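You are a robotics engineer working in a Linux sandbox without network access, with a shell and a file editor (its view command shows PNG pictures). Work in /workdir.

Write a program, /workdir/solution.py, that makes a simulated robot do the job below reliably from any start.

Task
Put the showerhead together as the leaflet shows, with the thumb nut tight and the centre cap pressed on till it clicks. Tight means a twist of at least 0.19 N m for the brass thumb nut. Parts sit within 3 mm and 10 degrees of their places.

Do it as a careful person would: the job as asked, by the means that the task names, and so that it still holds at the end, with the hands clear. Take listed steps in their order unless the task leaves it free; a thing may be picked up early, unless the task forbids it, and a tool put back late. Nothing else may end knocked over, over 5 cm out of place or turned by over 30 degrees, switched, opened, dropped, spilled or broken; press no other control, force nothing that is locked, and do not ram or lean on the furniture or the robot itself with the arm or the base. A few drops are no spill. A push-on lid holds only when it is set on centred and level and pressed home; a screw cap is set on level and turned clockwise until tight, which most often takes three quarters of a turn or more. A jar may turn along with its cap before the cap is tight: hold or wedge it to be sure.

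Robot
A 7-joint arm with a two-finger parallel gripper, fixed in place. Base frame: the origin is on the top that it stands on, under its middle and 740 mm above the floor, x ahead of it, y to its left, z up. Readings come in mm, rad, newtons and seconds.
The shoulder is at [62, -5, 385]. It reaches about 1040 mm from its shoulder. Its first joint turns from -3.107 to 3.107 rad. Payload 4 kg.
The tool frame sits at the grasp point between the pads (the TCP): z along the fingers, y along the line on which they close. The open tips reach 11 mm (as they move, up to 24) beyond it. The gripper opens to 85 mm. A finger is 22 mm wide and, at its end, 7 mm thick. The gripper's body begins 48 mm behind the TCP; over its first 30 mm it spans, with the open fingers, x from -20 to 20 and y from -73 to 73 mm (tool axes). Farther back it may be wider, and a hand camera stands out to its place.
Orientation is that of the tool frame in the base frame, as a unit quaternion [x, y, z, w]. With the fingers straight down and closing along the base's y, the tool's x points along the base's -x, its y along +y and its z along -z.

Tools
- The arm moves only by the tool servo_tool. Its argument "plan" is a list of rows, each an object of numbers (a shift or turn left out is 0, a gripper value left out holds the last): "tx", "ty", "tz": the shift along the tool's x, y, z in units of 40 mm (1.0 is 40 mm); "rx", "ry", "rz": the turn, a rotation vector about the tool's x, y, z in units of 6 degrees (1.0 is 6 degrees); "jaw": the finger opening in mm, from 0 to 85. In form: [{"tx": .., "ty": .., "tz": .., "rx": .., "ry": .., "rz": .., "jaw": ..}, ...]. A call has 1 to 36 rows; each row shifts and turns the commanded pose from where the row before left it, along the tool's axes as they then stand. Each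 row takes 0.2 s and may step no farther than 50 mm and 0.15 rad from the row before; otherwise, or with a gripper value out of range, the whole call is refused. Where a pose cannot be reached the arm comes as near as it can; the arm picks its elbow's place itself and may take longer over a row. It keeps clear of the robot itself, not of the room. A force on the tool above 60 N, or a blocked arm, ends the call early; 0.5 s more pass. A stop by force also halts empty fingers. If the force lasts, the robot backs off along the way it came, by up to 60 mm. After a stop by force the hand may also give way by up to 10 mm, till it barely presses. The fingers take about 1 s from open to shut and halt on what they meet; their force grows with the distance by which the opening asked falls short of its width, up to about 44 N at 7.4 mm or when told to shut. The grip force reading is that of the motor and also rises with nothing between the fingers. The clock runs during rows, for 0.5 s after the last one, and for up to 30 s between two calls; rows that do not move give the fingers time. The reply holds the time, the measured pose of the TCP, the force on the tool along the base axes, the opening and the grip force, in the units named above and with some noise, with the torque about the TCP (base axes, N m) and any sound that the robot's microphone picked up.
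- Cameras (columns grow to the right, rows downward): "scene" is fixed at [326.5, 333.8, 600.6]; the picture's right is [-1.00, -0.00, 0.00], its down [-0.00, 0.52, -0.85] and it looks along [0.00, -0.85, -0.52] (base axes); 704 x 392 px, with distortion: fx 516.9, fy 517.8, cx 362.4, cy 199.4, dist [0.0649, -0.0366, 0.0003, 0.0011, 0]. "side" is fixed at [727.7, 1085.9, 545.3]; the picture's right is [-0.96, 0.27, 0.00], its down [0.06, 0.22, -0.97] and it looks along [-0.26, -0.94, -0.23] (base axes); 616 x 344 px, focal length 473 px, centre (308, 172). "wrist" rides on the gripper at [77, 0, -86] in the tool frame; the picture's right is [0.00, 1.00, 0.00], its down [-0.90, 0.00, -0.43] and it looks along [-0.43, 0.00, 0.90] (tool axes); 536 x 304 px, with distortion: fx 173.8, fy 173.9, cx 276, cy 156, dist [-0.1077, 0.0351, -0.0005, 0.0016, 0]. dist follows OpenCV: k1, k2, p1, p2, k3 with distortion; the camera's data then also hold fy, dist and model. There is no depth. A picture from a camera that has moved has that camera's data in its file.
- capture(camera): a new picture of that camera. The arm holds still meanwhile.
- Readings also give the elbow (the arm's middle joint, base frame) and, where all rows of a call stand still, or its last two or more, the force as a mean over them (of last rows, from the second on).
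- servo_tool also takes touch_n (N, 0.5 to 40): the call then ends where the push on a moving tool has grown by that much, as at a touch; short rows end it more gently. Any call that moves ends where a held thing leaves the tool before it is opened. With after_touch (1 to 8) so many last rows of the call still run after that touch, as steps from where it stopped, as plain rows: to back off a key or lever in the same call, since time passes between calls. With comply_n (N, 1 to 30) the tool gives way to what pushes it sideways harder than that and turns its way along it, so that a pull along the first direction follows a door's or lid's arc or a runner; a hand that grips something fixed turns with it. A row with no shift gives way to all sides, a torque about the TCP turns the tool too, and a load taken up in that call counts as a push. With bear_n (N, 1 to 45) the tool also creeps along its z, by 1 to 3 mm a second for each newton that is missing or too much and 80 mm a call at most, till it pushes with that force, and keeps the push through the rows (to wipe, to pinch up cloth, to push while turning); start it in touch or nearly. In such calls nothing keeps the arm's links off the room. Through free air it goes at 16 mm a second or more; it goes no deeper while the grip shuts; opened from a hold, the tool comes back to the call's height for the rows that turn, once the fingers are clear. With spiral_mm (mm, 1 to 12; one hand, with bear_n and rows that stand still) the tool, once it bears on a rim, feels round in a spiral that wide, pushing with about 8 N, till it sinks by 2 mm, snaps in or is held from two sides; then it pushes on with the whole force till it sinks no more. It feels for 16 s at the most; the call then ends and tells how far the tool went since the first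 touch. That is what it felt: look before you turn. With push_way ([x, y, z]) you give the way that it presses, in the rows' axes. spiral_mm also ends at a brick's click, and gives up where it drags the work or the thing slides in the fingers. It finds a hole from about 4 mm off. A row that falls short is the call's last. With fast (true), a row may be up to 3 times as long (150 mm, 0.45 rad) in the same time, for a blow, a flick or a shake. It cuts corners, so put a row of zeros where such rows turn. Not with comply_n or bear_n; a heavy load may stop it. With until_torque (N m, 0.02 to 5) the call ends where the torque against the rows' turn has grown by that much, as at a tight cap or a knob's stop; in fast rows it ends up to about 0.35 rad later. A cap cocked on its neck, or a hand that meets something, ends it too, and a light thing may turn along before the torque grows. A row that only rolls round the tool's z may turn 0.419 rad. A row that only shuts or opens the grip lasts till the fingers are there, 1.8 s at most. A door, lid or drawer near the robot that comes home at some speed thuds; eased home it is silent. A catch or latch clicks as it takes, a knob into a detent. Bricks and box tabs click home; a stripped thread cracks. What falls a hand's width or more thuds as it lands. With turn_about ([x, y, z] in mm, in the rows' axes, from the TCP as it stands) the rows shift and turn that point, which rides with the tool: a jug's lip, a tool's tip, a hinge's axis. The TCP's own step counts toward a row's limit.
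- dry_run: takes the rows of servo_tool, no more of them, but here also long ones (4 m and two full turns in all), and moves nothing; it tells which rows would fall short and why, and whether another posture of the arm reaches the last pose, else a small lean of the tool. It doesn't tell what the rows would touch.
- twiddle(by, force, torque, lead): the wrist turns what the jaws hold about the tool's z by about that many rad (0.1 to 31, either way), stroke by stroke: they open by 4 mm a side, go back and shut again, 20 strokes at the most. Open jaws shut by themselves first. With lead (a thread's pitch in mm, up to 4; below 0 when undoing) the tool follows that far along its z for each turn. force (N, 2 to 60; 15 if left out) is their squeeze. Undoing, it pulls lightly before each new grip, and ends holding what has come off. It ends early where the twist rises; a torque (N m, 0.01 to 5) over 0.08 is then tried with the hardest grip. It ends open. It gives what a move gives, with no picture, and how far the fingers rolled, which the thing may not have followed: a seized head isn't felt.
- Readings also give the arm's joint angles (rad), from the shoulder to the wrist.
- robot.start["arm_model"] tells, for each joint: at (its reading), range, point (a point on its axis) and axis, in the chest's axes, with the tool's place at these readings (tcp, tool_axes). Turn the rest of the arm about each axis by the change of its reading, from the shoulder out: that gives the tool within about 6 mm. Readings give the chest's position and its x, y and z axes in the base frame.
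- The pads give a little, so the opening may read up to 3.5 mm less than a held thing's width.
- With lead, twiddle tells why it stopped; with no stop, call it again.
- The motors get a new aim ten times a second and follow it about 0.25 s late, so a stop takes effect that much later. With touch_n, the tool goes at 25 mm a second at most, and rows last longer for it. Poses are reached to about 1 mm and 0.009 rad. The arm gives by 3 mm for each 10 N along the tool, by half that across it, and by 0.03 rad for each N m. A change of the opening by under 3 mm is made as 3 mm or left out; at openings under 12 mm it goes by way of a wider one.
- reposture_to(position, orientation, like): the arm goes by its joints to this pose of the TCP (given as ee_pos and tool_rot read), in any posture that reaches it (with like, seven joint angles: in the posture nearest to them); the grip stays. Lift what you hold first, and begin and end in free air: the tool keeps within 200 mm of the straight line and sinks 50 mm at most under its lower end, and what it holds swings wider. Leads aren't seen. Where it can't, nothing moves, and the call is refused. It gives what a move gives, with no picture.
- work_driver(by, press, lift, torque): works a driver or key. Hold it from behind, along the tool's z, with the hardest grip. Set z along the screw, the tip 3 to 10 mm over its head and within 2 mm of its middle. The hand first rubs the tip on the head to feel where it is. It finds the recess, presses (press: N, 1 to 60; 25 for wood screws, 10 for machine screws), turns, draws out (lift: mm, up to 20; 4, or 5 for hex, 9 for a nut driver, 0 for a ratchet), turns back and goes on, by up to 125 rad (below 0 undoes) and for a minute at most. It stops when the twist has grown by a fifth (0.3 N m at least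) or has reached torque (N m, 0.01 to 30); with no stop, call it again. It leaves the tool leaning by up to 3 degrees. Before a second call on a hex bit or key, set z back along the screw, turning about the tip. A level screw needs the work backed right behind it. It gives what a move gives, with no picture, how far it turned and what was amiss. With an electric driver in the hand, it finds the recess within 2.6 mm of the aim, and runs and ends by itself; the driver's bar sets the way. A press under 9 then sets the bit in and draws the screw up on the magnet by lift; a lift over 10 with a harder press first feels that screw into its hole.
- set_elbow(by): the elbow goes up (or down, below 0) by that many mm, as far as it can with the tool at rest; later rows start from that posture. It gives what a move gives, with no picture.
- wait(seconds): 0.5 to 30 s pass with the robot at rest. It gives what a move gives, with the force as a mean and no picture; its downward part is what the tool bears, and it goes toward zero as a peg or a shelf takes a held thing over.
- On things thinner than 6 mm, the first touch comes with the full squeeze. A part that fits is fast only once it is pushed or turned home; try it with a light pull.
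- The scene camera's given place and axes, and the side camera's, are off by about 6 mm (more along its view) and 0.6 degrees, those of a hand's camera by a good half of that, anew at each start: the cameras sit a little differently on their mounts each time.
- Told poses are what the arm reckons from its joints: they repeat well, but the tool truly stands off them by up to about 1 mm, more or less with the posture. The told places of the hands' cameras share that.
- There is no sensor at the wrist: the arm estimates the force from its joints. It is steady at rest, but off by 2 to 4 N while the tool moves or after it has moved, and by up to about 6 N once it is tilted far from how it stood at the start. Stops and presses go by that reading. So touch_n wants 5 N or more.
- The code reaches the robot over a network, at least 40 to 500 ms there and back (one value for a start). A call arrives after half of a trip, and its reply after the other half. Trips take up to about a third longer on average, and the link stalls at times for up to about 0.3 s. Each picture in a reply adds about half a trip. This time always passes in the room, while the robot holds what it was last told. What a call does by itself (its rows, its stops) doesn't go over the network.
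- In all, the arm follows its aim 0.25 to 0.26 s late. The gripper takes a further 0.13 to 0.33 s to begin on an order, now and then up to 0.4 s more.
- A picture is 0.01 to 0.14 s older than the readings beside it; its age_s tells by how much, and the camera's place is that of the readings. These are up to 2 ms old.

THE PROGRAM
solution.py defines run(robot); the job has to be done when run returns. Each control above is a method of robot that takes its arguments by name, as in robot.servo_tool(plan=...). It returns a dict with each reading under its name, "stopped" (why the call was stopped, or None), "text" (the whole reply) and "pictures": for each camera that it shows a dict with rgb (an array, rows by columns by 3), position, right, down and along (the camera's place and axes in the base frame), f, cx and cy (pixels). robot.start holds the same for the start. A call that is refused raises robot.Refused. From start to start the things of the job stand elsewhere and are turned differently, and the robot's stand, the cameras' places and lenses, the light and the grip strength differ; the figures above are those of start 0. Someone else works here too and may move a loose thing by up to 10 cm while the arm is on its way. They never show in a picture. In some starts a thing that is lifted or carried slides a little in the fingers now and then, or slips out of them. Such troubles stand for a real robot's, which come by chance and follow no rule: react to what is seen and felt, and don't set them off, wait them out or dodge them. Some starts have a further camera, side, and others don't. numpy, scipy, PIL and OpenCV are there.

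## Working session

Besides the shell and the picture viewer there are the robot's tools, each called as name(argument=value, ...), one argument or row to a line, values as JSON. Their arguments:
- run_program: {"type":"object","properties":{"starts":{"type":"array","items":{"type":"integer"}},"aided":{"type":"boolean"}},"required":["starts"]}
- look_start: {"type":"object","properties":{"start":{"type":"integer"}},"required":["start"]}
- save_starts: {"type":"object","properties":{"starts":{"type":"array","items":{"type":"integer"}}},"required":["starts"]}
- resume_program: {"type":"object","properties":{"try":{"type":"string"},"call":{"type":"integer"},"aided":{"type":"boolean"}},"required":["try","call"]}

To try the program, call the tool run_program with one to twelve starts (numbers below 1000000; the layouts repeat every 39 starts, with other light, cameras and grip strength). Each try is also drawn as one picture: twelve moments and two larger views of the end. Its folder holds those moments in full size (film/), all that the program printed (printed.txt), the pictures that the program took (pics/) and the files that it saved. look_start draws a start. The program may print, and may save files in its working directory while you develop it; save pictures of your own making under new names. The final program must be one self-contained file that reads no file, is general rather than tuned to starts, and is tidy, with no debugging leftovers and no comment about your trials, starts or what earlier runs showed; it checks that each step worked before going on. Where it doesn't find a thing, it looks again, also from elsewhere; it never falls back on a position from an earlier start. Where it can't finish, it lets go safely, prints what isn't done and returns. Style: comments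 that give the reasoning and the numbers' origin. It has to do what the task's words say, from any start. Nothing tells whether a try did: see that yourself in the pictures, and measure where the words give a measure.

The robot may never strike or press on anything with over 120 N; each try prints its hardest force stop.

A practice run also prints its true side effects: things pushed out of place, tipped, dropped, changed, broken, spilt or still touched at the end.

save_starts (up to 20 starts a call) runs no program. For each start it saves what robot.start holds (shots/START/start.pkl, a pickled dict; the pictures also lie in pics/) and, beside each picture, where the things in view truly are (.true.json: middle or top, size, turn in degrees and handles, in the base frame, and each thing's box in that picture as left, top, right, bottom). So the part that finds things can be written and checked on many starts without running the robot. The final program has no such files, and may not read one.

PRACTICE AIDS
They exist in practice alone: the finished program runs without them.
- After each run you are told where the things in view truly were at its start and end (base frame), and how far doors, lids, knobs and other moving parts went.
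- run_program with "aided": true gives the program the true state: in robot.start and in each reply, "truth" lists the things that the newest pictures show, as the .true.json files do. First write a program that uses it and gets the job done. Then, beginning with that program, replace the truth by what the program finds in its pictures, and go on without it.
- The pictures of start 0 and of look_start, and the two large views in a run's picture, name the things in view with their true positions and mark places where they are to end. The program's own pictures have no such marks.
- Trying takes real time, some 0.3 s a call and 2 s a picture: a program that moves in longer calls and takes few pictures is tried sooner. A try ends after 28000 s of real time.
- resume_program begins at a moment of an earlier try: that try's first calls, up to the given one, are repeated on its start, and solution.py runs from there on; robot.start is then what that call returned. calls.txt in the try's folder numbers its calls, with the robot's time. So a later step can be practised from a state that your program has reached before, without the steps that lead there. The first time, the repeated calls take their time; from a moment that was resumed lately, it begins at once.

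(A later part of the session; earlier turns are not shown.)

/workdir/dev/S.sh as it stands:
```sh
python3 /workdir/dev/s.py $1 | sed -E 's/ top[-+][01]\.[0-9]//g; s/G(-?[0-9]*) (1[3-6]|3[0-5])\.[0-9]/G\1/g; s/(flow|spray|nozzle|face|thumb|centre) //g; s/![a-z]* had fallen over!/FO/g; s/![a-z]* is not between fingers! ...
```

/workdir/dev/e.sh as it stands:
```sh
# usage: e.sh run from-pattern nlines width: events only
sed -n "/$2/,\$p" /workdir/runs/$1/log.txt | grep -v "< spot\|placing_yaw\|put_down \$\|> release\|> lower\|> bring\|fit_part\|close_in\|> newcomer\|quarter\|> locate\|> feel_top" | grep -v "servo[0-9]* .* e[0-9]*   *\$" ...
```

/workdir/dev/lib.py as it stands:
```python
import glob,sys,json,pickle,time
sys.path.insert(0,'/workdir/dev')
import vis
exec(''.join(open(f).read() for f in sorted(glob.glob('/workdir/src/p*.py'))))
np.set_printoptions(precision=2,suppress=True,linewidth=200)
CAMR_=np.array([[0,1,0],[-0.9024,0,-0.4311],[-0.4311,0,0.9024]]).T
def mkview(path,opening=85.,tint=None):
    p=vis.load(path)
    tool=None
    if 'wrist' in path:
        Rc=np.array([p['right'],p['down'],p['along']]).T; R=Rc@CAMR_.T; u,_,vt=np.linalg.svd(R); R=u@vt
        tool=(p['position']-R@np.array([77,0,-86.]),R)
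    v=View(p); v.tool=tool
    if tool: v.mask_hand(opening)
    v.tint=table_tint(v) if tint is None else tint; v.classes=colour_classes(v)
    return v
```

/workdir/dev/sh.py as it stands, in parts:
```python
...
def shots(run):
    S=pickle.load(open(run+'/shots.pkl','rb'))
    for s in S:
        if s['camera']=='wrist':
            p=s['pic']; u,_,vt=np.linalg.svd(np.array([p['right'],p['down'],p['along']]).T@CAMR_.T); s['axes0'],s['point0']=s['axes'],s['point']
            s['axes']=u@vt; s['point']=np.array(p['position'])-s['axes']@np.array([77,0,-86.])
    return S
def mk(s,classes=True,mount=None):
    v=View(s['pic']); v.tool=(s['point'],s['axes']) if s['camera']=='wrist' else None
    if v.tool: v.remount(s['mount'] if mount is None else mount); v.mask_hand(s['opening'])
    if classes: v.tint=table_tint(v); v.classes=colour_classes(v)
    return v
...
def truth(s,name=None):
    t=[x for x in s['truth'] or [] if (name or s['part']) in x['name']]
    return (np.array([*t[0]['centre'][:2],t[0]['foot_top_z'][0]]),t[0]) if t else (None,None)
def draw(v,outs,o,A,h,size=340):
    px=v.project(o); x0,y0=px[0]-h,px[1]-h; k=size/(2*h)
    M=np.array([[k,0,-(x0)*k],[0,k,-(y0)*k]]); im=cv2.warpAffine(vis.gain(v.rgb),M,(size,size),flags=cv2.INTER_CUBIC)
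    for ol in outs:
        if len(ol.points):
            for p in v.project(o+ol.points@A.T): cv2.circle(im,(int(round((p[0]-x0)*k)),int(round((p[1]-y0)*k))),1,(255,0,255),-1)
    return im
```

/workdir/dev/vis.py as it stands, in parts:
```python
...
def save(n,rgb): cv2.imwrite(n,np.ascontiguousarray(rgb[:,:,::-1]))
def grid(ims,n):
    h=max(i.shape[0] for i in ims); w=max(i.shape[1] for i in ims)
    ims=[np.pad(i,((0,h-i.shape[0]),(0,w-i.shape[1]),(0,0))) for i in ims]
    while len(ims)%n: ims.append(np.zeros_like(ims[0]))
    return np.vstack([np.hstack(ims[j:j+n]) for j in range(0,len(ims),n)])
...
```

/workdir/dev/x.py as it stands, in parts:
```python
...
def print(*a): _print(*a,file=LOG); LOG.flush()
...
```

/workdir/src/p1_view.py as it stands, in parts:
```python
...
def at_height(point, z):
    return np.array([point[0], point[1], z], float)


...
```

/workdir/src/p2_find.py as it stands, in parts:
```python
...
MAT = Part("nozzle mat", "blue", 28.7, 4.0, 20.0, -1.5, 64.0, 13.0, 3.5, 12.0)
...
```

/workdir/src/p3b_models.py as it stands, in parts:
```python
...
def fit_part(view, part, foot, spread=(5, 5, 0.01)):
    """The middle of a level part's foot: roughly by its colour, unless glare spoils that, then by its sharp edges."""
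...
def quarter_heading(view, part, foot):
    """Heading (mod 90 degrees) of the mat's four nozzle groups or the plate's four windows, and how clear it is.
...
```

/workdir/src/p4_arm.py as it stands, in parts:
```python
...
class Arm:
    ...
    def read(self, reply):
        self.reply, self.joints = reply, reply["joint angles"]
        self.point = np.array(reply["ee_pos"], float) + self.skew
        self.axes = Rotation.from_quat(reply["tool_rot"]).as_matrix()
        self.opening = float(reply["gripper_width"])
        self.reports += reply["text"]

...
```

run_program(
  starts=[16,19,22,27],
  aided=true,
)

```text
start 16: the program ran to its end; ended at 903 s after 459 calls; force stops 0; side effects: none; picture: runs/049_start16/film.png
truly, at the start (base frame, mm): green flow limiter middle [470.0, -485.0, 10.0], turned -84.0 degrees; black seal middle [250.0, -551.0, 20.0], turned 140.0 degrees; orange rotor middle [431.0, -525.0, 5.0], turned -139.0 degrees; white spray chamber middle [158.0, -283.0, 11.0], turned -164.0 degrees; blue nozzle mat middle [310.0, -601.0, 25.0], turned 160.0 degrees; chrome face plate middle [370.0, -650.0, 22.0], turned 125.0 degrees; brass thumb nut middle [62.0, -290.0, 5.0], turned -121.0 degrees; white centre cap middle [239.0, -199.0, 7.0], turned 177.0 degrees; leaflet middle [51.0, -635.0, 133.0], turned 139.0 degrees
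truly, at the end (base frame, mm): green flow limiter middle [232.0, -391.0, 41.0], turned 152.0 degrees; black seal middle [248.0, -389.0, 39.0], turned 161.0 degrees; orange rotor middle [248.0, -389.0, 55.0], turned -149.0 degrees; white spray chamber middle [247.0, -389.0, 54.0], turned 161.0 degrees; blue nozzle mat middle [468.0, -430.0, 5.0], turned 171.0 degrees; chrome face plate middle [370.0, -642.0, 26.0], turned 124.0 degrees; brass thumb nut middle [62.0, -290.0, 5.0], turned -121.0 degrees; white centre cap middle [239.0, -199.0, 7.0], turned 177.0 degrees; oak peg board middle [307.0, -591.0, 13.0], turned 140.0 degrees; leaflet middle [51.0, -635.0, 133.0], turned 139.0 degrees
Stopped: the nozzle mat could not be fitted. Not fitted: nozzle mat, face plate, thumb nut, centre cap.

start 19: the program ran to its end; ended at 770 s after 444 calls; force stops 0; side effects: none; picture: runs/049_start19/film.png
truly, at the start (base frame, mm): green flow limiter middle [544.0, -431.0, 10.0], turned 114.0 degrees; black seal middle [265.0, -551.0, 20.0], turned 165.0 degrees; orange rotor middle [560.0, -612.0, 5.0], turned 64.0 degrees; white spray chamber middle [333.0, -243.0, 11.0], turned 19.0 degrees; blue nozzle mat middle [340.0, -571.0, 25.0], turned -175.0 degrees; chrome face plate middle [416.0, -591.0, 22.0], turned 150.0 degrees; brass thumb nut middle [211.0, -256.0, 5.0], turned 81.0 degrees; white centre cap middle [243.0, -442.0, 7.0], turned -173.0 degrees; leaflet middle [6.0, -579.0, 133.0], turned 125.0 degrees; oak peg board middle [340.0, -571.0, 13.0], turned 165.0 degrees
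truly, at the end (base frame, mm): green flow limiter middle [267.0, -356.0, 41.0], turned -13.0 degrees; black seal middle [283.0, -353.0, 39.0], turned -114.0 degrees; orange rotor middle [283.0, -353.0, 55.0], turned 50.0 degrees; white spray chamber middle [283.0, -353.0, 54.0], turned 4.0 degrees; blue nozzle mat middle [562.0, -342.0, 5.0], turned 31.0 degrees; chrome face plate middle [424.0, -590.0, 22.0], turned 150.0 degrees; brass thumb nut middle [211.0, -256.0, 5.0], turned 81.0 degrees; white centre cap middle [242.0, -446.0, 7.0], turned 174.0 degrees; oak peg board middle [349.0, -570.0, 13.0], turned 165.0 degrees; leaflet middle [6.0, -579.0, 133.0], turned 125.0 degrees
nozzle mat grips 2 tilt 19
Stopped: the nozzle mat could not be fitted. Not fitted: nozzle mat, face plate, thumb nut, centre cap.

start 22: the program ran to its end; ended at 882 s after 444 calls; force stops 0; side effects: none; picture: runs/049_start22/film.png
truly, at the start (base frame, mm): green flow limiter middle [139.0, -577.0, 10.0], turned 124.0 degrees; black seal middle [162.0, -667.0, 20.0], turned 136.0 degrees; orange rotor middle [149.0, -362.0, 5.0], turned -142.0 degrees; white spray chamber middle [-43.0, -402.0, 11.0], turned 63.0 degrees; blue nozzle mat middle [219.0, -721.0, 25.0], turned 156.0 degrees; chrome face plate middle [275.0, -775.0, 22.0], turned 121.0 degrees; brass thumb nut middle [32.0, -377.0, 5.0], turned 31.0 degrees; white centre cap middle [33.0, -308.0, 7.0], turned 14.0 degrees; leaflet middle [-109.0, -699.0, 133.0], turned 126.0 degrees
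truly, at the end (base frame, mm): green flow limiter middle [161.0, -462.0, 41.0], turned 111.0 degrees; black seal middle [177.0, -460.0, 39.0], turned -118.0 degrees; orange rotor middle [177.0, -459.0, 55.0], turned 173.0 degrees; white spray chamber middle [177.0, -460.0, 54.0], turned 93.0 degrees; blue nozzle mat middle [349.0, -552.0, 5.0], turned -160.0 degrees; chrome face plate middle [276.0, -785.0, 22.0], turned 116.0 degrees; brass thumb nut middle [32.0, -377.0, 5.0], turned 31.0 degrees; white centre cap middle [33.0, -308.0, 7.0], turned 14.0 degrees; oak peg board middle [225.0, -727.0, 13.0], turned 131.0 degrees; leaflet middle [-109.0, -699.0, 133.0], turned 126.0 degrees
Stopped: the nozzle mat could not be fitted. Not fitted: nozzle mat, face plate, thumb nut, centre cap.

start 27: the program ran to its end; ended at 967 s after 539 calls; force stops 0; side effects: none; picture: runs/049_start27/film.png
truly, at the start (base frame, mm): green flow limiter middle [120.0, -337.0, 10.0], turned 174.0 degrees; black seal middle [369.0, -517.0, 20.0], turned 112.0 degrees; orange rotor middle [263.0, -230.0, 5.0], turned 169.0 degrees; white spray chamber middle [147.0, -241.0, 11.0], turned 170.0 degrees; blue nozzle mat middle [399.0, -589.0, 25.0], turned 132.0 degrees; chrome face plate middle [429.0, -661.0, 22.0], turned 97.0 degrees; brass thumb nut middle [296.0, -164.0, 5.0], turned -143.0 degrees; white centre cap middle [3.0, -249.0, 7.0], turned 161.0 degrees; leaflet middle [-43.0, -562.0, 133.0], turned 143.0 degrees
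truly, at the end (base frame, mm): green flow limiter middle [233.0, -392.0, 41.0], turned -157.0 degrees; black seal middle [248.0, -389.0, 39.0], turned 151.0 degrees; orange rotor middle [248.0, -389.0, 55.0], turned 163.0 degrees; white spray chamber middle [248.0, -389.0, 53.0], turned 175.0 degrees; blue nozzle mat middle [248.0, -389.0, 68.0], turned 8.0 degrees; chrome face plate middle [248.0, -389.0, 70.0], turned 94.0 degrees; brass thumb nut middle [248.0, -389.0, 77.0], turned -97.0 degrees; white centre cap middle [248.0, -389.0, 90.0], turned -89.0 degrees; leaflet middle [-43.0, -562.0, 133.0], turned 143.0 degrees; oak peg board middle [399.0, -589.0, 13.0], turned 112.0 degrees
nozzle mat grips 8 tilt 0
thumb nut grips 2 tilt 0
The showerhead is put together.
```

```bash
cd /workdir && sh dev/S.sh 049 1500; sh dev/e.sh 049_start16 "DROP nozzle" 130 170
```

```text
== 049_start16 Stopped: the mat could not be fitted. Not fitted: mat, plate, nut, cap.
   limi: G MOVED G 32.6 | seal: G 37.0 | roto: G 50.1 | cham: G 43.0 | mat: G <thud> G 3.2 FO -8.4 G8 FO G FO G FO G FO G FO G FO G FO -1.1 G FO G FO G FO G FO G FO G FO G FO !mat could not be fitted!
== 049_start19 mat grips 2 tilt 19
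Stopped: the mat could not be fitted. Not fitted: mat, plate, nut, cap.
   limi: G 32.7 | seal: G 37.6 | roto: G16 49.3 | cham: G 43.1 | mat: G <thud> G 11.5 LEFT#156 ! tool)! G LEFT#169 G 6.9 -5.4 G G LEFT#219 NB G LEFT#235 NB G LEFT#251 NB G LEFT#268 NB G LEFT#284 NB G LEFT#301 NB G LEFT#317 NB G LEFT#334 NB G FO G LEFT#372 NB G LEFT#388 NB G LEFT#404 NB G LEFT#421 NB G LEFT#438 NB !mat could not be fitted!
== 049_start22 Stopped: the mat could not be fitted. Not fitted: mat, plate, nut, cap.
   limi: G 31.8 | seal: G 36.8 | roto: G 50.2 | cham: G 42.9 | mat: G4 <thud> G 3.6 LEFT#154 NB G 6.6 LEFT#172 NB G ASK -14.8 G FO -1.7 G FO G FO G FO G FO G FO G FO G FO -1.0 G FO -1.0 G LEFT#398 NB G FO G FO !mat could not be fitted!
== 049_start27 mat grips 8 tilt 0
nut grips 2 tilt 0
The showerhead is put together.
   limi: G 32.3 | seal: G 37.8 | roto: G 49.9 | cham: G-4 42.9 | mat: G <thud> G FO G FO G FO G FO G FO G52 -3.7 FO G 88.7 88.9 89.0 87.0 !mat slipped out! | plat: G8 69.8 | nut: G <thud> G 79.3 screwT | cap: G-4 <thud> LEFT#478 ! tool)! G G LEFT#507 G 84.0 <snap> 83.0
 DROP nozzle mat [470.54 -460.72 218.94]
 > seems_home nozzle mat view 
 #148 shot30 wrist truth [390. -625. -6.] yaw -36.0 tilt 139
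 < seems_home False
 > clear_body nozzle mat view 
 #150 shot31 wrist truth [390. -625. -6.] yaw -36.0 tilt 139
 < clear_body True
 > fetch nozzle mat 
 #152 shot32 wrist truth [390. -625. -6.] yaw -36.0 tilt 139
 #154 shot33 wrist truth [390. -625. -6.] yaw -36.0 tilt 139
 < locate [[389.04 -626.22 2. ],None,[view,view]]
 > set_right nozzle mat [389.04 -626.22 2. ] None [view,view] 
 < choose_grip P([389.04 -626.22 20.43],10,0)
 > grip nozzle mat [389.04 -626.22 0. ] P([389.04 -626.22 20.43],10,0) {'clear': 60.0}
 #160 t289 servo12 [389.75 -629.61 26.39] w 71.2 g 2.8 T8 
 #163 t293 servo3 [388.95 -626.11 31.99] w 52.0 g 0.0 T25 foot 3.2
 ! fetch Miss('the nozzle mat had fallen over')
 > set_down [470. -430. 0.] 0.67 140.00 
 #166 t305 servo35 [470.05 -430.01 20.39] w 51.6 g 0.2 T6 ["row 33: touch] foot -8.4
 > clear_body nozzle mat view 
 #173 shot34 wrist truth [445. -635. 0.] yaw 95.0 tilt 176
 < clear_body True
 > fetch nozzle mat 
 #175 shot35 wrist truth [445. -635. 0.] yaw 95.0 tilt 176
 #177 shot36 wrist truth [445. -635. 0.] yaw 95.0 tilt 176
 < locate [[444.95 -637.9 2. ],None,[view,view]]
 > set_right nozzle mat [444.95 -637.9 2. ] None [view,view] 
 < choose_grip P([444.66 -637.7 21.57],-35,8)
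 > grip nozzle mat [444.95 -637.9 0. ] P([444.66 -637.7 21.57],-35,8) {'clear': 60.0}
 #183 t333 servo12 [444.84 -637.61 21.3 ] w 70.3 g 0.2 T8 
 #185 t336 servo3 [444.54 -637.91 37.4 ] w 52.4 g 3.7 T25 foot 15.3
 ! fetch Miss('the nozzle mat had fallen over')
 > set_down [470. -460. 0.] 0.64 140.00 
 #188 t348 servo36 [468.84 -461.01 21.8 ] w 52.4 g 4.3 T6 ["row 32: touch] foot -0.3
 > clear_body nozzle mat view 
 #195 shot37 wrist truth [469. -460. 0.] yaw 166.0 tilt 180
 < clear_body True
 > fetch nozzle mat 
 #197 shot38 wrist truth [469. -460. 0.] yaw 166.0 tilt 180
 #199 shot39 wrist truth [469. -460. 0.] yaw 166.0 tilt 180
 < locate [[468.52 -462.8 2. ],None,[view,view]]
 > set_right nozzle mat [468.52 -462.8 2. ] None [view,view] 
 < choose_grip P([468.52 -462.8 20.43],-125,0)
 > grip nozzle mat [468.52 -462.8 0. ] P([468.52 -462.8 20.43],-125,0) {'clear': 60.0}
 #203 t373 servo12 [468.86 -462.6 20.22] w 71.2 g 0.1 T8 
 #205 t377 servo4 [468.86 -462.6 36.32] w 52.4 g 3.6 T25 foot 15.3
 ! fetch Miss('the nozzle mat had fallen over')
 > set_down [-130. -310. 0.] -3.34 140.00 
 #208 t391 servo36 [-129.14 -309.2 21.12] w 52.4 g 3.7 T6 ["row 32: touch] foot 0.1
 > clear_body nozzle mat view 
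 #215 shot40 wrist truth [-128. -309. 0.] yaw 99.0 tilt 180
 < clear_body True
 > fetch nozzle mat 
 #217 shot41 wrist truth [-128. -309. 0.] yaw 99.0 tilt 180
 #219 shot42 wrist truth [-128. -309. 0.] yaw 99.0 tilt 180
 < locate [[-128.68 -311.13 2. ],None,[view,view]]
 > set_right nozzle mat [-128.68 -311.13 2. ] None [view,view] 
 < choose_grip P([-128.68 -311.13 20.43],-80,0)
 > grip nozzle mat [-128.68 -311.13 0. ] P([-128.68 -311.13 20.43],-80,0) {'clear': 60.0}
 #223 t417 servo12 [-128.45 -310.9 20.04] w 70.8 g 0.1 T8 
 #225 t420 servo3 [-129.35 -311. 35.54] w 52.4 g 4.0 T25 foot 14.7
 ! fetch Miss('the nozzle mat had fallen over')
 > set_down [470. -430. 0.] 0.67 140.00 
 #228 t435 servo36 [469.75 -428.5 20.44] w 52.4 g 3.9 T6 ["row 33: touch] foot -0.4
 > clear_body nozzle mat view 
 #235 shot43 wrist 
 < clear_body True
 > fetch nozzle mat 
 #237 shot44 wrist 
 #239 shot45 wrist 
 < locate [[467.87 -430.53 2. ],None,[view,view]]
 > set_right nozzle mat [467.87 -430.53 2. ] None [view,view] 
 < choose_grip P([467.87 -430.53 20.43],-35,0)
 > grip nozzle mat [467.87 -430.53 0. ] P([467.87 -430.53 20.43],-35,0) {'clear': 60.0}
 #243 t459 servo13 [467.55 -430.21 20.96] w 70.3 g 0.0 T8 
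 #245 t462 servo3 [467.55 -430.51 36.06] w 52.4 g 3.0 T25 foot 14.0
 ! fetch Miss('the nozzle mat had fallen over')
 > set_down [470. -430. 0.] 0.67 140.00 
 #248 t474 servo36 [470.85 -429.41 21.76] w 52.4 g 3.4 T6 ["row 32: touch] foot -0.3
 > clear_body nozzle mat view 
 #255 shot46 wrist truth [471. -429. 0.] yaw -69.0 tilt 180
 < clear_body True
 > fetch nozzle mat 
 #257 shot47 wrist truth [471. -429. 0.] yaw -69.0 tilt 180
 #259 shot48 wrist truth [471. -429. 0.] yaw -69.0 tilt 180
 < locate [[470.18 -430.17 2. ],None,[view,view]]
 > set_right nozzle mat [470.18 -430.17 2. ] None [view,view] 
 < choose_grip P([470.18 -430.17 20.43],10,0)
 > grip nozzle mat [470.18 -430.17 0. ] P([470.18 -430.17 20.43],10,0) {'clear': 60.0}
 #263 t499 servo12 [470.56 -429.97 20.34] w 71.2 g 0.1 T8 
 #265 t502 servo3 [470.36 -430.37 35.94] w 52.4 g 4.1 T25 foot 14.7
 ! fetch Miss('the nozzle mat had fallen over')
 > set_down [470. -430. 0.] 0.67 140.00 
 #268 t513 servo36 [470.86 -429.77 20.44] w 52.4 g 3.0 T6 ["row 32: touch] foot -0.8
 > clear_body nozzle mat view 
 #275 shot49 wrist truth [472. -429. 0.] yaw -40.0 tilt 180
 < clear_body True
 > fetch nozzle mat 
 #277 shot50 wrist truth [472. -429. 0.] yaw -40.0 tilt 180
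 #279 shot51 wrist truth [472. -429. 0.] yaw -40.0 tilt 180
 < locate [[471.52 -430.54 2. ],None,[view,view]]
 > set_right nozzle mat [471.52 -430.54 2. ] None [view,view] 
 < choose_grip P([471.52 -430.54 20.43],-125,0)
 > grip nozzle mat [471.52 -430.54 0. ] P([471.52 -430.54 20.43],-125,0) {'clear': 60.0}
 #283 t539 servo13 [471.77 -430.76 20.44] w 70.8 g 0.0 T8 
 #285 t542 servo4 [472.27 -430.46 36.14] w 52.4 g 4.2 T25 foot 15.2
 ! fetch Miss('the nozzle mat had fallen over')
 > set_down [470. -430. 0.] 0.67 140.00 
 #288 t557 servo36 [470.17 -430.06 20.44] w 52.4 g 3.6 T6 ["row 33: touch] foot -0.5
 > clear_body nozzle mat view 
 #295 shot52 wrist 
 < clear_body True
 > fetch nozzle mat 
 #299 shot53 wrist 
 #301 shot54 wrist 
 < locate [[468.18 -432.12 2. ],None,[view,view]]
 > set_right nozzle mat [468.18 -432.12 2. ] None [view,view] 
 < choose_grip P([468.18 -432.12 20.43],-35,0)
 > grip nozzle mat [468.18 -432.12 0. ] P([468.18 -432.12 20.43],-35,0) {'clear': 60.0}
 #305 t583 servo13 [467.85 -432.06 20.93] w 70.3 g 0.2 T8 
 #307 t586 servo3 [468.35 -432.36 35.83] w 52.4 g 3.4 T25 foot 14.2
 ! fetch Miss('the nozzle mat had fallen over')
 > set_down [470. -430. 0.] 0.67 140.00 
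 #310 t598 servo36 [470.25 -431.16 20.53] w 52.4 g 3.2 T6 ["row 32: touch] foot -1.1
 > clear_body nozzle mat view 
 #317 shot55 wrist truth [472. -430. 0.] yaw -161.0 tilt 180
 < clear_body True
 > fetch nozzle mat 
 #319 shot56 wrist truth [472. -430. 0.] yaw -161.0 tilt 180
 #321 shot57 wrist truth [472. -430. 0.] yaw -161.0 tilt 180
```

```bash
cd /workdir && cat > dev/t51.py <<'E'
exec(open('/workdir/dev/sh.py').read())
ims=[]
for run in ('049_start16','049_start19','049_start22','049_start27'):
    S=shots('/workdir/runs/'+run); n=0
    for k,s in enumerate(S):
        if s['part']!='nozzle mat' or (s['stack'] or [0])[-1]!='close_in': continue
        f,t=truth(s)
        if f is None: continue
        v=mk(s); c=np.array(t['centre'],float)
        out=[]
        for z in (0,5,20):
            fit=fit_part(v,MAT,at_height(c,z),(10,10,.01))
            out.append(f'{fit.share:.2f}/{fit.error:.2f}/q{quarter_heading(v,MAT,fit.values)[1]:.2f}')
        print(run,k,f,t['tilt'],out)
        n+=1
        if n in (2,3,5,8): ims.append(draw(v,[],c,np.eye(3),int(55*v.focal[0]/np.linalg.norm(c-v.position)),240))
vis.save('/workdir/dev/o.png',vis.grid(ims,4))
E
python3 dev/t51.py
```

```text
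049_start16 28 [ 310. -601.   20.] 0 ['0.31/0.24/q0.80', '0.35/0.23/q0.85', '1.00/0.13/q0.92']
049_start16 33 [ 390. -625.   -6.] 139 ['0.26/0.53/q0.18', '0.16/0.81/q0.19', '0.26/0.36/q0.15']
049_start16 36 [ 445. -635.    0.] 176 ['0.47/0.46/q0.37', '1.00/0.23/q0.36', '0.30/0.27/q0.20']
049_start16 39 [ 469. -460.    0.] 180 ['0.49/0.73/q0.12', '1.00/0.10/q0.09', '0.32/0.34/q0.07']
049_start16 42 [-128. -309.    0.] 180 ['0.52/0.69/q0.14', '1.00/0.11/q0.15', '0.32/0.41/q0.07']
049_start16 48 [ 471. -429.    0.] 180 ['0.58/0.56/q0.14', '1.00/0.08/q0.14', '0.36/0.26/q0.13']
049_start16 51 [ 472. -429.    0.] 180 ['0.54/0.61/q0.06', '1.00/0.10/q0.06', '0.32/0.28/q0.08']
049_start16 57 [ 472. -430.    0.] 180 ['0.58/0.61/q0.12', '1.00/0.07/q0.13', '0.32/0.29/q0.13']
049_start16 60 [ 470. -430.    0.] 180 ['0.58/0.51/q0.05', '1.00/0.07/q0.04', '0.35/0.28/q0.10']
049_start16 63 [ 471. -429.    0.] 180 ['0.54/0.60/q0.22', '1.00/0.12/q0.23', '0.35/0.36/q0.14']
049_start16 66 [ 469. -430.    0.] 180 ['0.49/0.73/q0.25', '1.00/0.11/q0.24', '0.31/0.28/q0.26']
049_start16 75 [ 471. -429.    0.] 180 ['0.56/0.57/q0.09', '1.00/0.08/q0.09', '0.32/0.32/q0.18']
049_start19 25 [ 340. -571.   20.] 0 ['0.30/0.27/q0.84', '0.33/0.30/q0.87', '1.00/0.05/q0.92']
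049_start19 30 [ 359. -628.   -2.] 12 ['0.73/0.28/q0.92', '1.00/0.18/q0.93', '0.35/0.18/q0.93']
049_start19 39 [ 444. -402.    0.] 180 ['0.59/0.53/q0.17', '1.00/0.05/q0.17', '0.32/0.24/q0.30']
049_start19 42 [ 444. -402.    0.] 180 ['0.62/0.51/q0.21', '1.00/0.05/q0.23', '0.31/0.21/q0.33']
049_start19 45 [ 444. -403.    0.] 180 ['0.65/0.52/q0.26', '1.00/0.05/q0.25', '0.32/0.28/q0.31']
049_start19 48 [ 444. -403.    0.] 180 ['0.62/0.46/q0.08', '1.00/0.06/q0.08', '0.32/0.28/q0.17']
049_start19 51 [ 439. -402.    0.] 180 ['0.62/0.59/q0.17', '1.00/0.06/q0.16', '0.31/0.23/q0.25']
049_start19 57 [ 440. -403.    0.] 180 ['0.59/0.49/q0.20', '1.00/0.07/q0.20', '0.32/0.29/q0.12']
049_start19 63 [ 443. -406.    0.] 180 ['0.57/0.51/q0.13', '1.00/0.07/q0.12', '0.35/0.26/q0.18']
049_start19 66 [ 560. -343.    0.] 180 ['0.67/0.53/q0.25', '1.00/0.05/q0.24', '0.30/0.25/q0.18']
049_start19 72 [ 561. -342.    0.] 180 ['0.68/0.49/q0.09', '1.00/0.08/q0.09', '0.33/0.19/q0.35']
049_start19 78 [ 562. -342.    0.] 180 ['0.60/0.48/q0.15', '1.00/0.05/q0.16', '0.31/0.22/q0.04']
049_start22 25 [ 219. -721.   20.] 0 ['0.27/0.29/q0.83', '0.30/0.27/q0.87', '1.00/0.19/q0.95']
049_start22 30 [ 193. -609.   -1.] 169 ['0.47/0.34/q0.15', '0.73/0.29/q0.11', '0.41/0.23/q0.20']
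049_start22 33 [ 196. -611.   -4.] 169 ['0.46/0.23/q0.15', '0.72/0.28/q0.11', '0.37/0.22/q0.16']
049_start22 36 [ 196. -609.   -4.] 168 ['0.46/0.27/q0.15', '0.69/0.29/q0.12', '0.41/0.24/q0.06']
049_start22 39 [ 196. -605.   -4.] 168 ['0.52/0.32/q0.17', '0.77/0.23/q0.19', '0.40/0.21/q0.16']
049_start22 42 [ 349. -492.    0.] 180 ['0.57/0.62/q0.21', '1.00/0.08/q0.21', '0.32/0.28/q0.21']
049_start22 45 [-160. -340.    0.] 180 ['0.49/0.74/q0.10', '1.00/0.15/q0.09', '0.33/0.26/q0.09']
049_start22 51 [ 349. -552.    0.] 180 ['0.54/0.64/q0.12', '1.00/0.11/q0.11', '0.31/0.24/q0.03']
049_start22 57 [ 349. -552.    0.] 180 ['0.54/0.62/q0.16', '1.00/0.07/q0.15', '0.32/0.30/q0.13']
049_start22 60 [ 349. -552.    0.] 180 ['0.51/0.68/q0.18', '1.00/0.11/q0.17', '0.31/0.27/q0.12']
049_start22 66 [ 351. -552.    0.] 180 ['0.53/0.63/q0.21', '1.00/0.12/q0.20', '0.35/0.28/q0.22']
049_start22 69 [ 349. -552.    0.] 180 ['0.57/0.67/q0.07', '1.00/0.09/q0.09', '0.35/0.31/q0.12']
049_start22 72 [ 350. -552.    0.] 180 ['0.56/0.63/q0.11', '1.00/0.10/q0.10', '0.35/0.16/q0.22']
049_start27 25 [ 399. -589.   20.] 0 ['0.28/0.28/q0.75', '0.30/0.28/q0.80', '1.00/0.08/q0.90']
049_start27 30 [  33. -287.    0.] 180 ['0.52/0.56/q0.33', '1.00/0.10/q0.33', '0.30/0.24/q0.49']
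049_start27 36 [-189. -252.    0.] 180 ['0.53/0.62/q0.31', '1.00/0.08/q0.32', '0.31/0.27/q0.17']
049_start27 39 [-188. -253.    0.] 180 ['0.58/0.53/q0.16', '1.00/0.06/q0.15', '0.31/0.22/q0.07']
049_start27 42 [-188. -252.    0.] 180 ['0.54/0.63/q0.06', '1.00/0.05/q0.07', '0.31/0.22/q0.06']
049_start27 45 [-188. -252.    0.] 180 ['0.54/0.61/q0.21', '1.00/0.06/q0.23', '0.31/0.27/q0.18']
049_start27 48 [-214. -237.    0.] 0 ['1.00/0.07/q0.95', '0.62/0.48/q0.94', '0.27/0.28/q0.83']
```

View /workdir/dev/o.png

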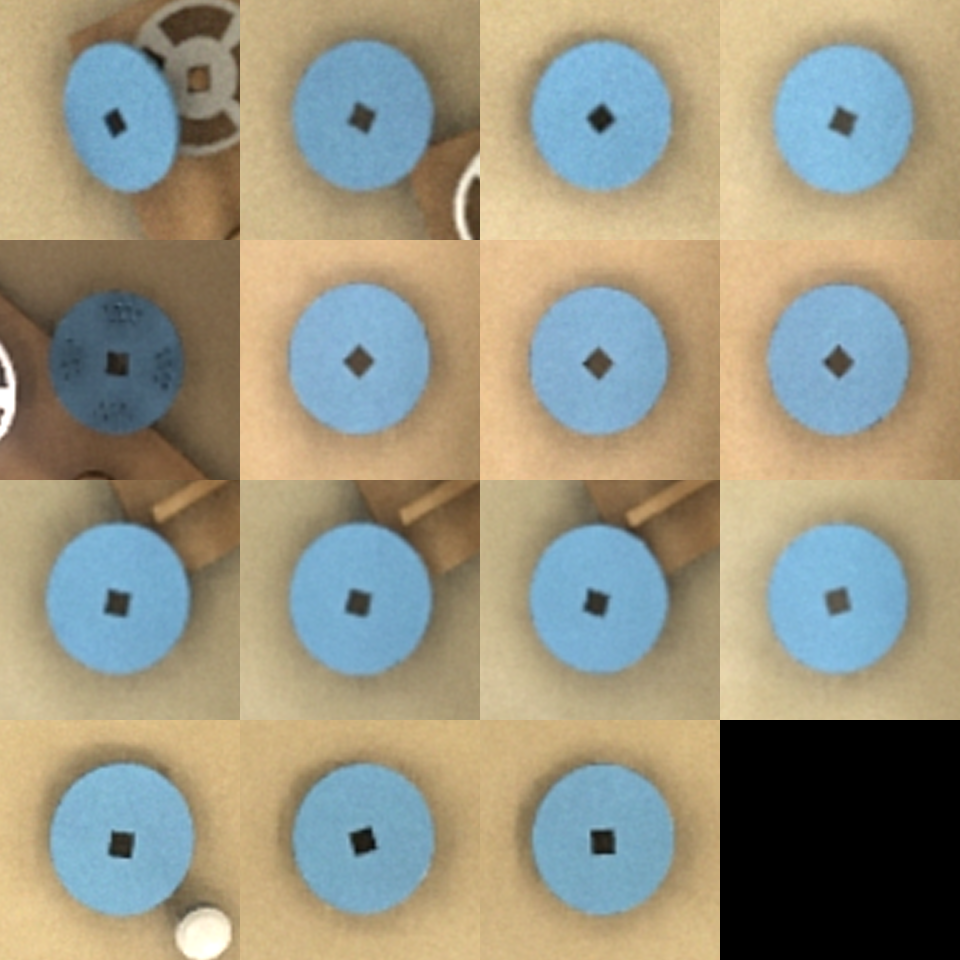

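```bash
cd /workdir && sed -n "/shot42/,\$p" runs/049_start19/log.txt | sed -E "s/ +/ /g; s/\[ /[/g; s/ J3 .* e[0-9]+//" | head -50 | cut -c1-230; echo; sed -n "/shot45/,\$p" runs/049_start27/log.txt | sed -E "s/ +/ /g; s/\[ /[/g; s/ J3 .* e[0-9]+//" | head -110 | cut -c1-230
```

```text
 #230 shot42 wrist truth [444. -402. 0.] yaw -91.0 tilt 180
 < spot [[1.00,[442.81 -402.83 2.8 ]]]
 < close_in [view,1.00,[442.81 -402.83 2.8 ]]
 < fit_part Fit([443.89 -401.85 0. ],0.62,0.56)
 < quarter_heading [0.00,0.21]
 < locate [[443.89 -401.85 7. ],[-0. -0. -1.],[view,view]]
 > set_right nozzle mat [443.89 -401.85 7. ] [-0. -0. -1.] [view,view] 
 < choose_grip P([443.89 -401.85 20.43],-25,0)
 #231 t415 servo3 [444.52 -401.76 149.96] F [0.2 1.8 0.3] Tz 0.0 w 70.4 g 0.0 
 #232 t416 servo1 [444.72 -401.46 109.76] F [0.8 1.4 -1. ] Tz -0.01 w 70.4 g 0.0 
 > grip nozzle mat [443.89 -401.85 0. ] P([443.89 -401.85 20.43],-25,0) {'clear': 60.0}
 #233 t417 servo2 [443.42 -401.46 80.46] F [-0.4 1.3 -0.8] Tz 0.04 w 70.4 g 0.1 
 #234 t420 servo13 [443.82 -401.76 20.76] F [0.4 0.9 0.4] Tz 0.04 w 70.4 g 0.2 {'touch_n': 8.0} 
 #235 t422 servo3 [443.72 -401.76 20.76] F [0.4 1.9 1.7] Tz 0.1 w 53.6 g 7.8 ['stopped in row 3: the held thing left the tool; c=m'] 
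 > release 
 #236 t424 servo3 [443.72 -401.76 21.06] F [0.5 1.9 1.1] Tz 0.1 w 68.0 g 0.1 
 #237 t425 servo3 [443.42 -401.36 35.56] F [1. 0.9 -1.5] Tz 0.2 w 68.0 g 0.1 
 #238 t427 servo4 [443.12 -401.36 130.56] F [1.5 0.8 -1.2] Tz -0.08 w 68.0 g 0.1 
 ! grip Miss('the nozzle mat is not between the fingers')
 ! set_right Miss('the nozzle mat is not between the fingers')
 ! fetch Miss('the nozzle mat is not between the fingers')
 > put_down 
 #239 t428 servo1 [443.52 -401.36 149.86] F [1.1 0.3 -1.1] Tz 0.11 w 68.0 g 0.0 
 > clear_body nozzle mat view 
 > newcomer nozzle mat view 
 #240 t430 servo6 [443.52 -401.86 309.66] F [0.9 0.4 -0.8] Tz 0.0 w 68.0 g 0.1 
 #241 t433 servo6 [242.62 -287.76 309.66] F [-0.3 0.6 -0.9] Tz 0.05 w 85.2 g 0.1 
 #242 shot43 wrist truth [444. -403. 0.] yaw -91.0 tilt 180
 < clear_body True
 > fetch nozzle mat 
 > locate nozzle mat 
 #243 t436 servo7 [462.83 -421.86 311.26] F [0.1 0.9 -1.9] Tz 0.07 w 85.2 g 0.1 
 #244 shot44 wrist truth [444. -403. 0.] yaw -91.0 tilt 180
 < spot [[1.00,[443.39 -400.85 2.8 ]]]
 > close_in nozzle mat [443.39 -400.85 2.8 ] 
 #245 t439 servo5 [390.33 -345.36 149.76] F [0.6 1. -1.2] Tz 0.04 w 85.2 g 0.1 
 #246 shot45 wrist truth [444. -403. 0.] yaw -91.0 tilt 180
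 < spot [[1.00,[443.39 -402.35 2.8 ]]]
 < close_in [view,1.00,[443.39 -402.35 2.8 ]]
 < fit_part Fit([444.01 -402.02 0. ],0.65,0.54)
 < quarter_heading [-0.00,0.26]
 < locate [[444.01 -402.02 7. ],[-0. -0. -1.],[view,view]]
 > set_right nozzle mat [444.01 -402.02 7. ] [-0. -0. -1.] [view,view] 
 < choose_grip P([444.01 -402.02 20.43],20,0)
 #247 t443 servo9 [443.53 -400.76 149.27] F [1.6 0.8 -0.4] Tz 0.12 w 70.4 g 0.1 
 #248 t444 servo1 [444.23 -402.26 111.17] F [1.2 0.6 -0.8] Tz 0.03 w 70.4 g 0.1 
 > grip nozzle mat [444.01 -402.02 0. ] P([444.01 -402.02 20.43],20,0) {'clear': 60.0}
 #249 t445 servo3 [444.03 -401.86 80.17] F [1.5 1.1 -0.7] Tz 0.14 w 70.4 g 0.1 
 #250 t448 servo12 [444.53 -402.06 20.37] F [1.6 0.9 0.5] Tz 0.07 w 70.4 g 0.0 {'touch_n': 8.0} 
 #251 t451 servo3 [444.03 -401.96 20.27] F [2.2 0.5 -0.3] Tz 0.06 w 52.8 g 7.0 ['stopped in row 3: the held thing left the tool; c=m'] 

 #252 shot45 wrist truth [-188. -252. 0.] yaw 109.0 tilt 180
 < spot [[1.00,[-190.91 -251.03 2.8 ]]]
 < close_in [view,1.00,[-190.91 -251.03 2.8 ]]
 < fit_part Fit([-189.97 -250.41 0. ],0.60,0.62)
 < quarter_heading [-0.04,0.20]
 < locate [[-189.97 -250.41 7. ],[-0. -0. -1.],[view,view]]
 > set_right nozzle mat [-189.97 -250.41 7. ] [-0. -0. -1.] [view,view] 
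 < choose_grip P([-184.09 -253.81 21.43],150,52)
 #253 t453 servo11 [-183.68 -254.72 149.72] F [-0.6 2.3 2. ] Tz 0.29 w 70.5 g 0.1 
 #254 t453 servo1 [-183.68 -253.92 110.92] F [0.4 3.1 1.9] Tz 0.41 w 70.5 g 0.0 
 > grip nozzle mat [-189.97 -250.41 0. ] P([-184.09 -253.81 21.43],150,52) {'clear': 17.0}
 #255 t455 servo5 [-183.88 -254.82 38.12] F [-0.9 5.2 0.7] Tz 0.89 w 70.5 g 0.1 
 #256 t457 servo4 [-183.88 -253.52 21.72] F [-0.6 7. 0.4] Tz 1.08 w 70.5 g 0.1 {'touch_n': 8.0} 
 #257 t458 servo3 [-183.68 -253.72 22.12] F [0. 7. 1.5] Tz 1.09 w 52.4 g 3.7 
 #258 t460 servo4 [-183.58 -254.22 36.72] F [-0.4 6.1 -2.3] Tz 0.91 w 52.4 g 3.6 {'touch_n': 25.0} foot 14.6
 > set_down [-189.97 -250.41 0. ] 8.90 0.00 
 #259 t463 servo14 [-203.78 -242.32 58.82] F [-0.4 0.2 1.2] Tz -0.23 w 52.4 g 3.5 
 #260 t466 servo13 [-203.58 -242.22 29.82] F [-0.2 -1. 1.2] Tz -0.16 w 52.4 g 3.0 {'touch_n': 6.0} ["stopped in row 9: touch; the commanded pose now lies on the row's line, as far along as the tool got"] foot -3.7
 > release 
 #261 t467 servo3 [-203.58 -242.22 30.12] F [-0.2 -1.3 1.3] Tz -0.04 w 68.0 g 0.1 
 #262 t468 servo3 [-203.78 -242.22 45.62] F [0.6 -0.6 -0.2] Tz -0.18 w 68.0 g 0.0 
 #263 t470 servo3 [-204.38 -242.22 130.92] F [0.6 -1.4 1.2] Tz -0.08 w 68.0 g 0.1 
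 #264 t472 servo7 [-204.08 -241.52 130.42] F [-0.8 2.2 0.9] Tz 0.11 w 68.0 g 0.0 
 ! fetch Miss('the nozzle mat had fallen over')
 > put_down 
 #265 t473 servo1 [-203.88 -241.52 150.22] F [-0.7 1.5 0.9] Tz 0.14 w 68.0 g 0.0 
 > clear_body nozzle mat view 
 > newcomer nozzle mat view 
 #266 t475 servo6 [-204.38 -241.82 310.22] F [-0.6 2.6 -1.2] Tz 0.13 w 68.0 g 0.0 
 #267 t479 servo20 [213.02 -318.02 310.62] F [-2. 0.9 -0.8] Tz 0.07 w 85.3 g 0.0 
 #268 shot46 wrist truth [-214. -237. 0.] yaw 6.0 tilt 0
 < clear_body True
 > fetch nozzle mat 
 > locate nozzle mat 
 #269 t482 servo11 [-211.39 -271.51 309.41] F [-0.1 2.4 0.5] Tz 0.03 w 85.3 g 0.0 
 #270 shot47 wrist truth [-214. -237. 0.] yaw 6.0 tilt 0
 < spot [[1.00,[-214.17 -235.78 2.8 ]]]
 > close_in nozzle mat [-214.17 -235.78 2.8 ] 
 #271 t484 servo5 [-155.38 -185.51 150.11] F [-0.1 1.5 -0.6] Tz 0.02 w 85.3 g 0.1 
 #272 shot48 wrist truth [-214. -237. 0.] yaw 6.0 tilt 0
 < spot [[1.00,[-214.17 -235.78 2.8 ]]]
 < close_in [view,1.00,[-214.17 -235.78 2.8 ]]
 < fit_part Fit([-214.51 -235.66 -0. ],1.00,0.07)
 < quarter_heading [0.09,0.95]
 < locate [[-214.51 -235.66 2. ],[0. 0. 1.],[view,view]]
 < quarter_heading [0.09,0.95]
 < choose_grip P([-214.51 -235.66 27.33],-85,0)
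 #273 t487 servo8 [-214.68 -236.31 149.41] F [2.8 2.8 1.8] Tz 0.1 w 57.2 g 0.1 
 #274 t488 servo2 [-213.18 -235.91 72.01] F [0.9 1.4 0.4] Tz 0.07 w 57.2 g 0.0 
 #275 shot49 wrist truth [-214. -237. 0.] yaw 6.0 tilt 0
 < fit_part Fit([-214.73 -236.38 -0.01],1.00,0.23)
 > grip nozzle mat [-214.51 -235.66 -0. ] P([-214.51 -235.66 27.33],-85,0) 
 #276 t489 servo1 [-214.18 -236.41 57.51] F [1.4 2.5 1.5] Tz 0.02 w 57.2 g 0.0 
 #277 t491 servo7 [-214.48 -235.21 27.81] F [0.5 1.5 1.4] Tz 0.04 w 57.2 g 0.0 {'touch_n': 8.0} 
 #278 t494 servo3 [-214.98 -235.11 28.61] F [0.8 2.1 4.4] Tz 0.02 w 28.1 g 37.8 
 #279 t495 servo3 [-214.18 -235.11 42.91] F [0.7 1.9 0. ] Tz 0.03 w 28.1 g 37.7 {'touch_n': 25.0} foot 14.3
 < quarter_heading [0.10,0.86]
 #280 t496 servo3 [-214.58 -234.91 120.41] F [-0.5 3. 1.3] Tz 0.03 w 28.1 g 38.3 
 #281 shot50 wrist truth [-214. -236. 92.] yaw 5.0 tilt 0 inhand [0.55 -0.39 -0.2 ] skew [-0.68 0.89 -0.19]
 > bring 
 < placing_yaw 11.17
 #282 t497 servo1 [-214.48 -234.81 126.91] F [-0.9 3.8 1.9] Tz 0.0 w 28.1 g 37.5 
 #283 t501 servo17 [246.92 -386.31 128.61] F [0.7 0.7 -1.3] Tz 0.06 w 28.1 g 38.1 
 > lower 
 < placing_yaw 11.17
 > feel_down [246.83 -387.82 64. ] 11.17 
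 #284 t502 servo1 [246.82 -386.31 128.91] F [1. 1. -1.2] Tz 0.04 w 28.1 g 37.7 
 #285 t504 servo11 [247.22 -386.41 117.31] F [-0.6 0.3 -0.7] Tz 0.09 w 28.1 g 38.3 {'touch_n': 16.0} ["stopped in row 7: touch; the commanded pose now lies on the row's line, as far along as the tool got"] foot 88.7
 #286 t505 servo1 [247.12 -386.61 119.81] F [-0.7 -0.7 -2.8] Tz -0.04 w 28.1 g 38.1 
 #287 t506 servo1 [247.02 -387.71 119.71] F [-0.3 -0.8 -2.4] Tz -0.03 w 28.1 g 37.9 
 #288 t507 servo9 [246.92 -387.61 117.51] F [-0.1 -0.5 -0.7] Tz 0.01 w 28.1 g 37.9 {'touch_n': 16.0} ["stopped in row 4: touch; the commanded pose now lies on the row's line, as far along as the tool got"] foot 88.9
 #289 t508 servo1 [247.02 -387.81 119.31] F [-0.1 -0.8 -2. ] Tz 0.0 w 28.1 g 38.3 
 #290 t509 servo1 [247.12 -385.51 119.31] F [-0.9 -0.6 -1.1] Tz -0.09 w 28.1 g 37.9 
 #291 t510 servo9 [247.12 -385.51 117.61] F [0.2 0.1 1.8] Tz 0.08 w 28.1 g 38.1 {'touch_n': 16.0} ["stopped in row 4: touch; the commanded pose now lies on the row's line, as far along as the tool got"] foot 89.0
 #292 t511 servo1 [246.62 -385.81 119.51] F [0.3 0.9 -0.4] Tz -0.03 w 28.1 g 37.9 
 #293 t512 servo1 [246.82 -387.21 119.31] F [1.6 1.5 -0.3] Tz -0.04 w 28.1 g 37.9 
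 #294 t513 servo9 [246.52 -387.11 115.61] F [-1.5 1.2 0.7] Tz 0.04 w 21.3 g 0.1 {'touch_n': 16.0} ["stopped in row 4: touch; the commanded pose now lies on the row's line, as far along as the tool got"] foot 87.0
 #295 t515 servo1 [246.72 -387.21 117.61] F [0. 1.8 0.5] Tz 0.02 w 0.0 g 32.3 
 #296 t516 servo2 [246.92 -386.71 117.81] F [0.4 1.1 0.2] Tz 0.11 w 0.0 g 31.8 
 ! feel_down Miss('the nozzle mat slipped out')
 ! lower Miss('the nozzle mat slipped out')
 > put_down 
 > release 
 #297 t518 servo3 [246.62 -386.71 117.51] F [0.5 1. 0.2] Tz 0.12 w 68.0 g 0.0 
 #298 t519 servo3 [246.92 -386.31 133.11] F [0.5 1.2 -1. ] Tz 0.02 w 68.0 g 0.1 
 #299 t520 servo1 [247.22 -386.81 151.01] F [0.6 0.9 -0.3] Tz -0.01 w 68.0 g 0.0 
 > seems_home nozzle mat view 
 > newcomer nozzle mat view 
 #300 t522 servo6 [246.32 -386.41 309.51] F [-1.6 0.9 -0.2] Tz 0.09 w 68.0 g 0.0 
 #301 t523 servo3 [212.82 -317.51 308.61] F [0.3 1.3 0.2] Tz 0.0 w 85.3 g 0.1 
 #302 shot51 wrist truth [248. -389. 64.] yaw 10.0 tilt 0
 < newcomer [[246.6 -387.42 64. ],0.54,0.02]
 < seems_home True
 > feel_top nozzle mat 10.00 
 #303 t526 servo10 [246.72 -388.21 130.92] F [-0.3 1.7 0.5] Tz 0.15 w 13.5 g 0.0 
 #304 t529 servo13 [247.42 -388.51 91.72] F [-0.3 0.8 1. ] Tz 0.02 w 13.5 g 0.2 {'touch_n': 10.0} ["stopped in row 13: touch; the commanded pose now lies on the row's line, as far along as the tool got"] 
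 #305 t530 servo2 [247.52 -387.81 134.72] F [-0.9 0.8 -0.9] Tz 0.04 w 13.5 g 0.0 
 < feel_top -0.66
> fit face plate 
 > begin_part 
 #306 t532 servo6 [246.22 -387.71 310.12] F [-0.5 1.8 0.7] Tz 0.03 w 13.5 g 0.1 
 #307 t535 servo10 [213.82 -319.01 310.12] F [1.2 0.1 1.2] Tz 0.06 w 85.3 g 0.0 
 #308 shot52 wrist truth [429. -661. 20.] yaw 97.0 tilt 0
 > put_down 
 > fetch face plate 
 > locate face plate 
 < spot [[1.00,[432.5 -660. 22.8]],[0.50,[52.5 -255. 22.8]],[0.31,[187.5 -247.5 22.8]]]
 < spot [[1.00,[435. -670. 22.8]],[0.39,[2.5 -252.5 22.8]]]
 < spot [[0.56,[445. -677.5 22.8]],[0.50,[0. -245. 22.8]]]
 < spot []
```

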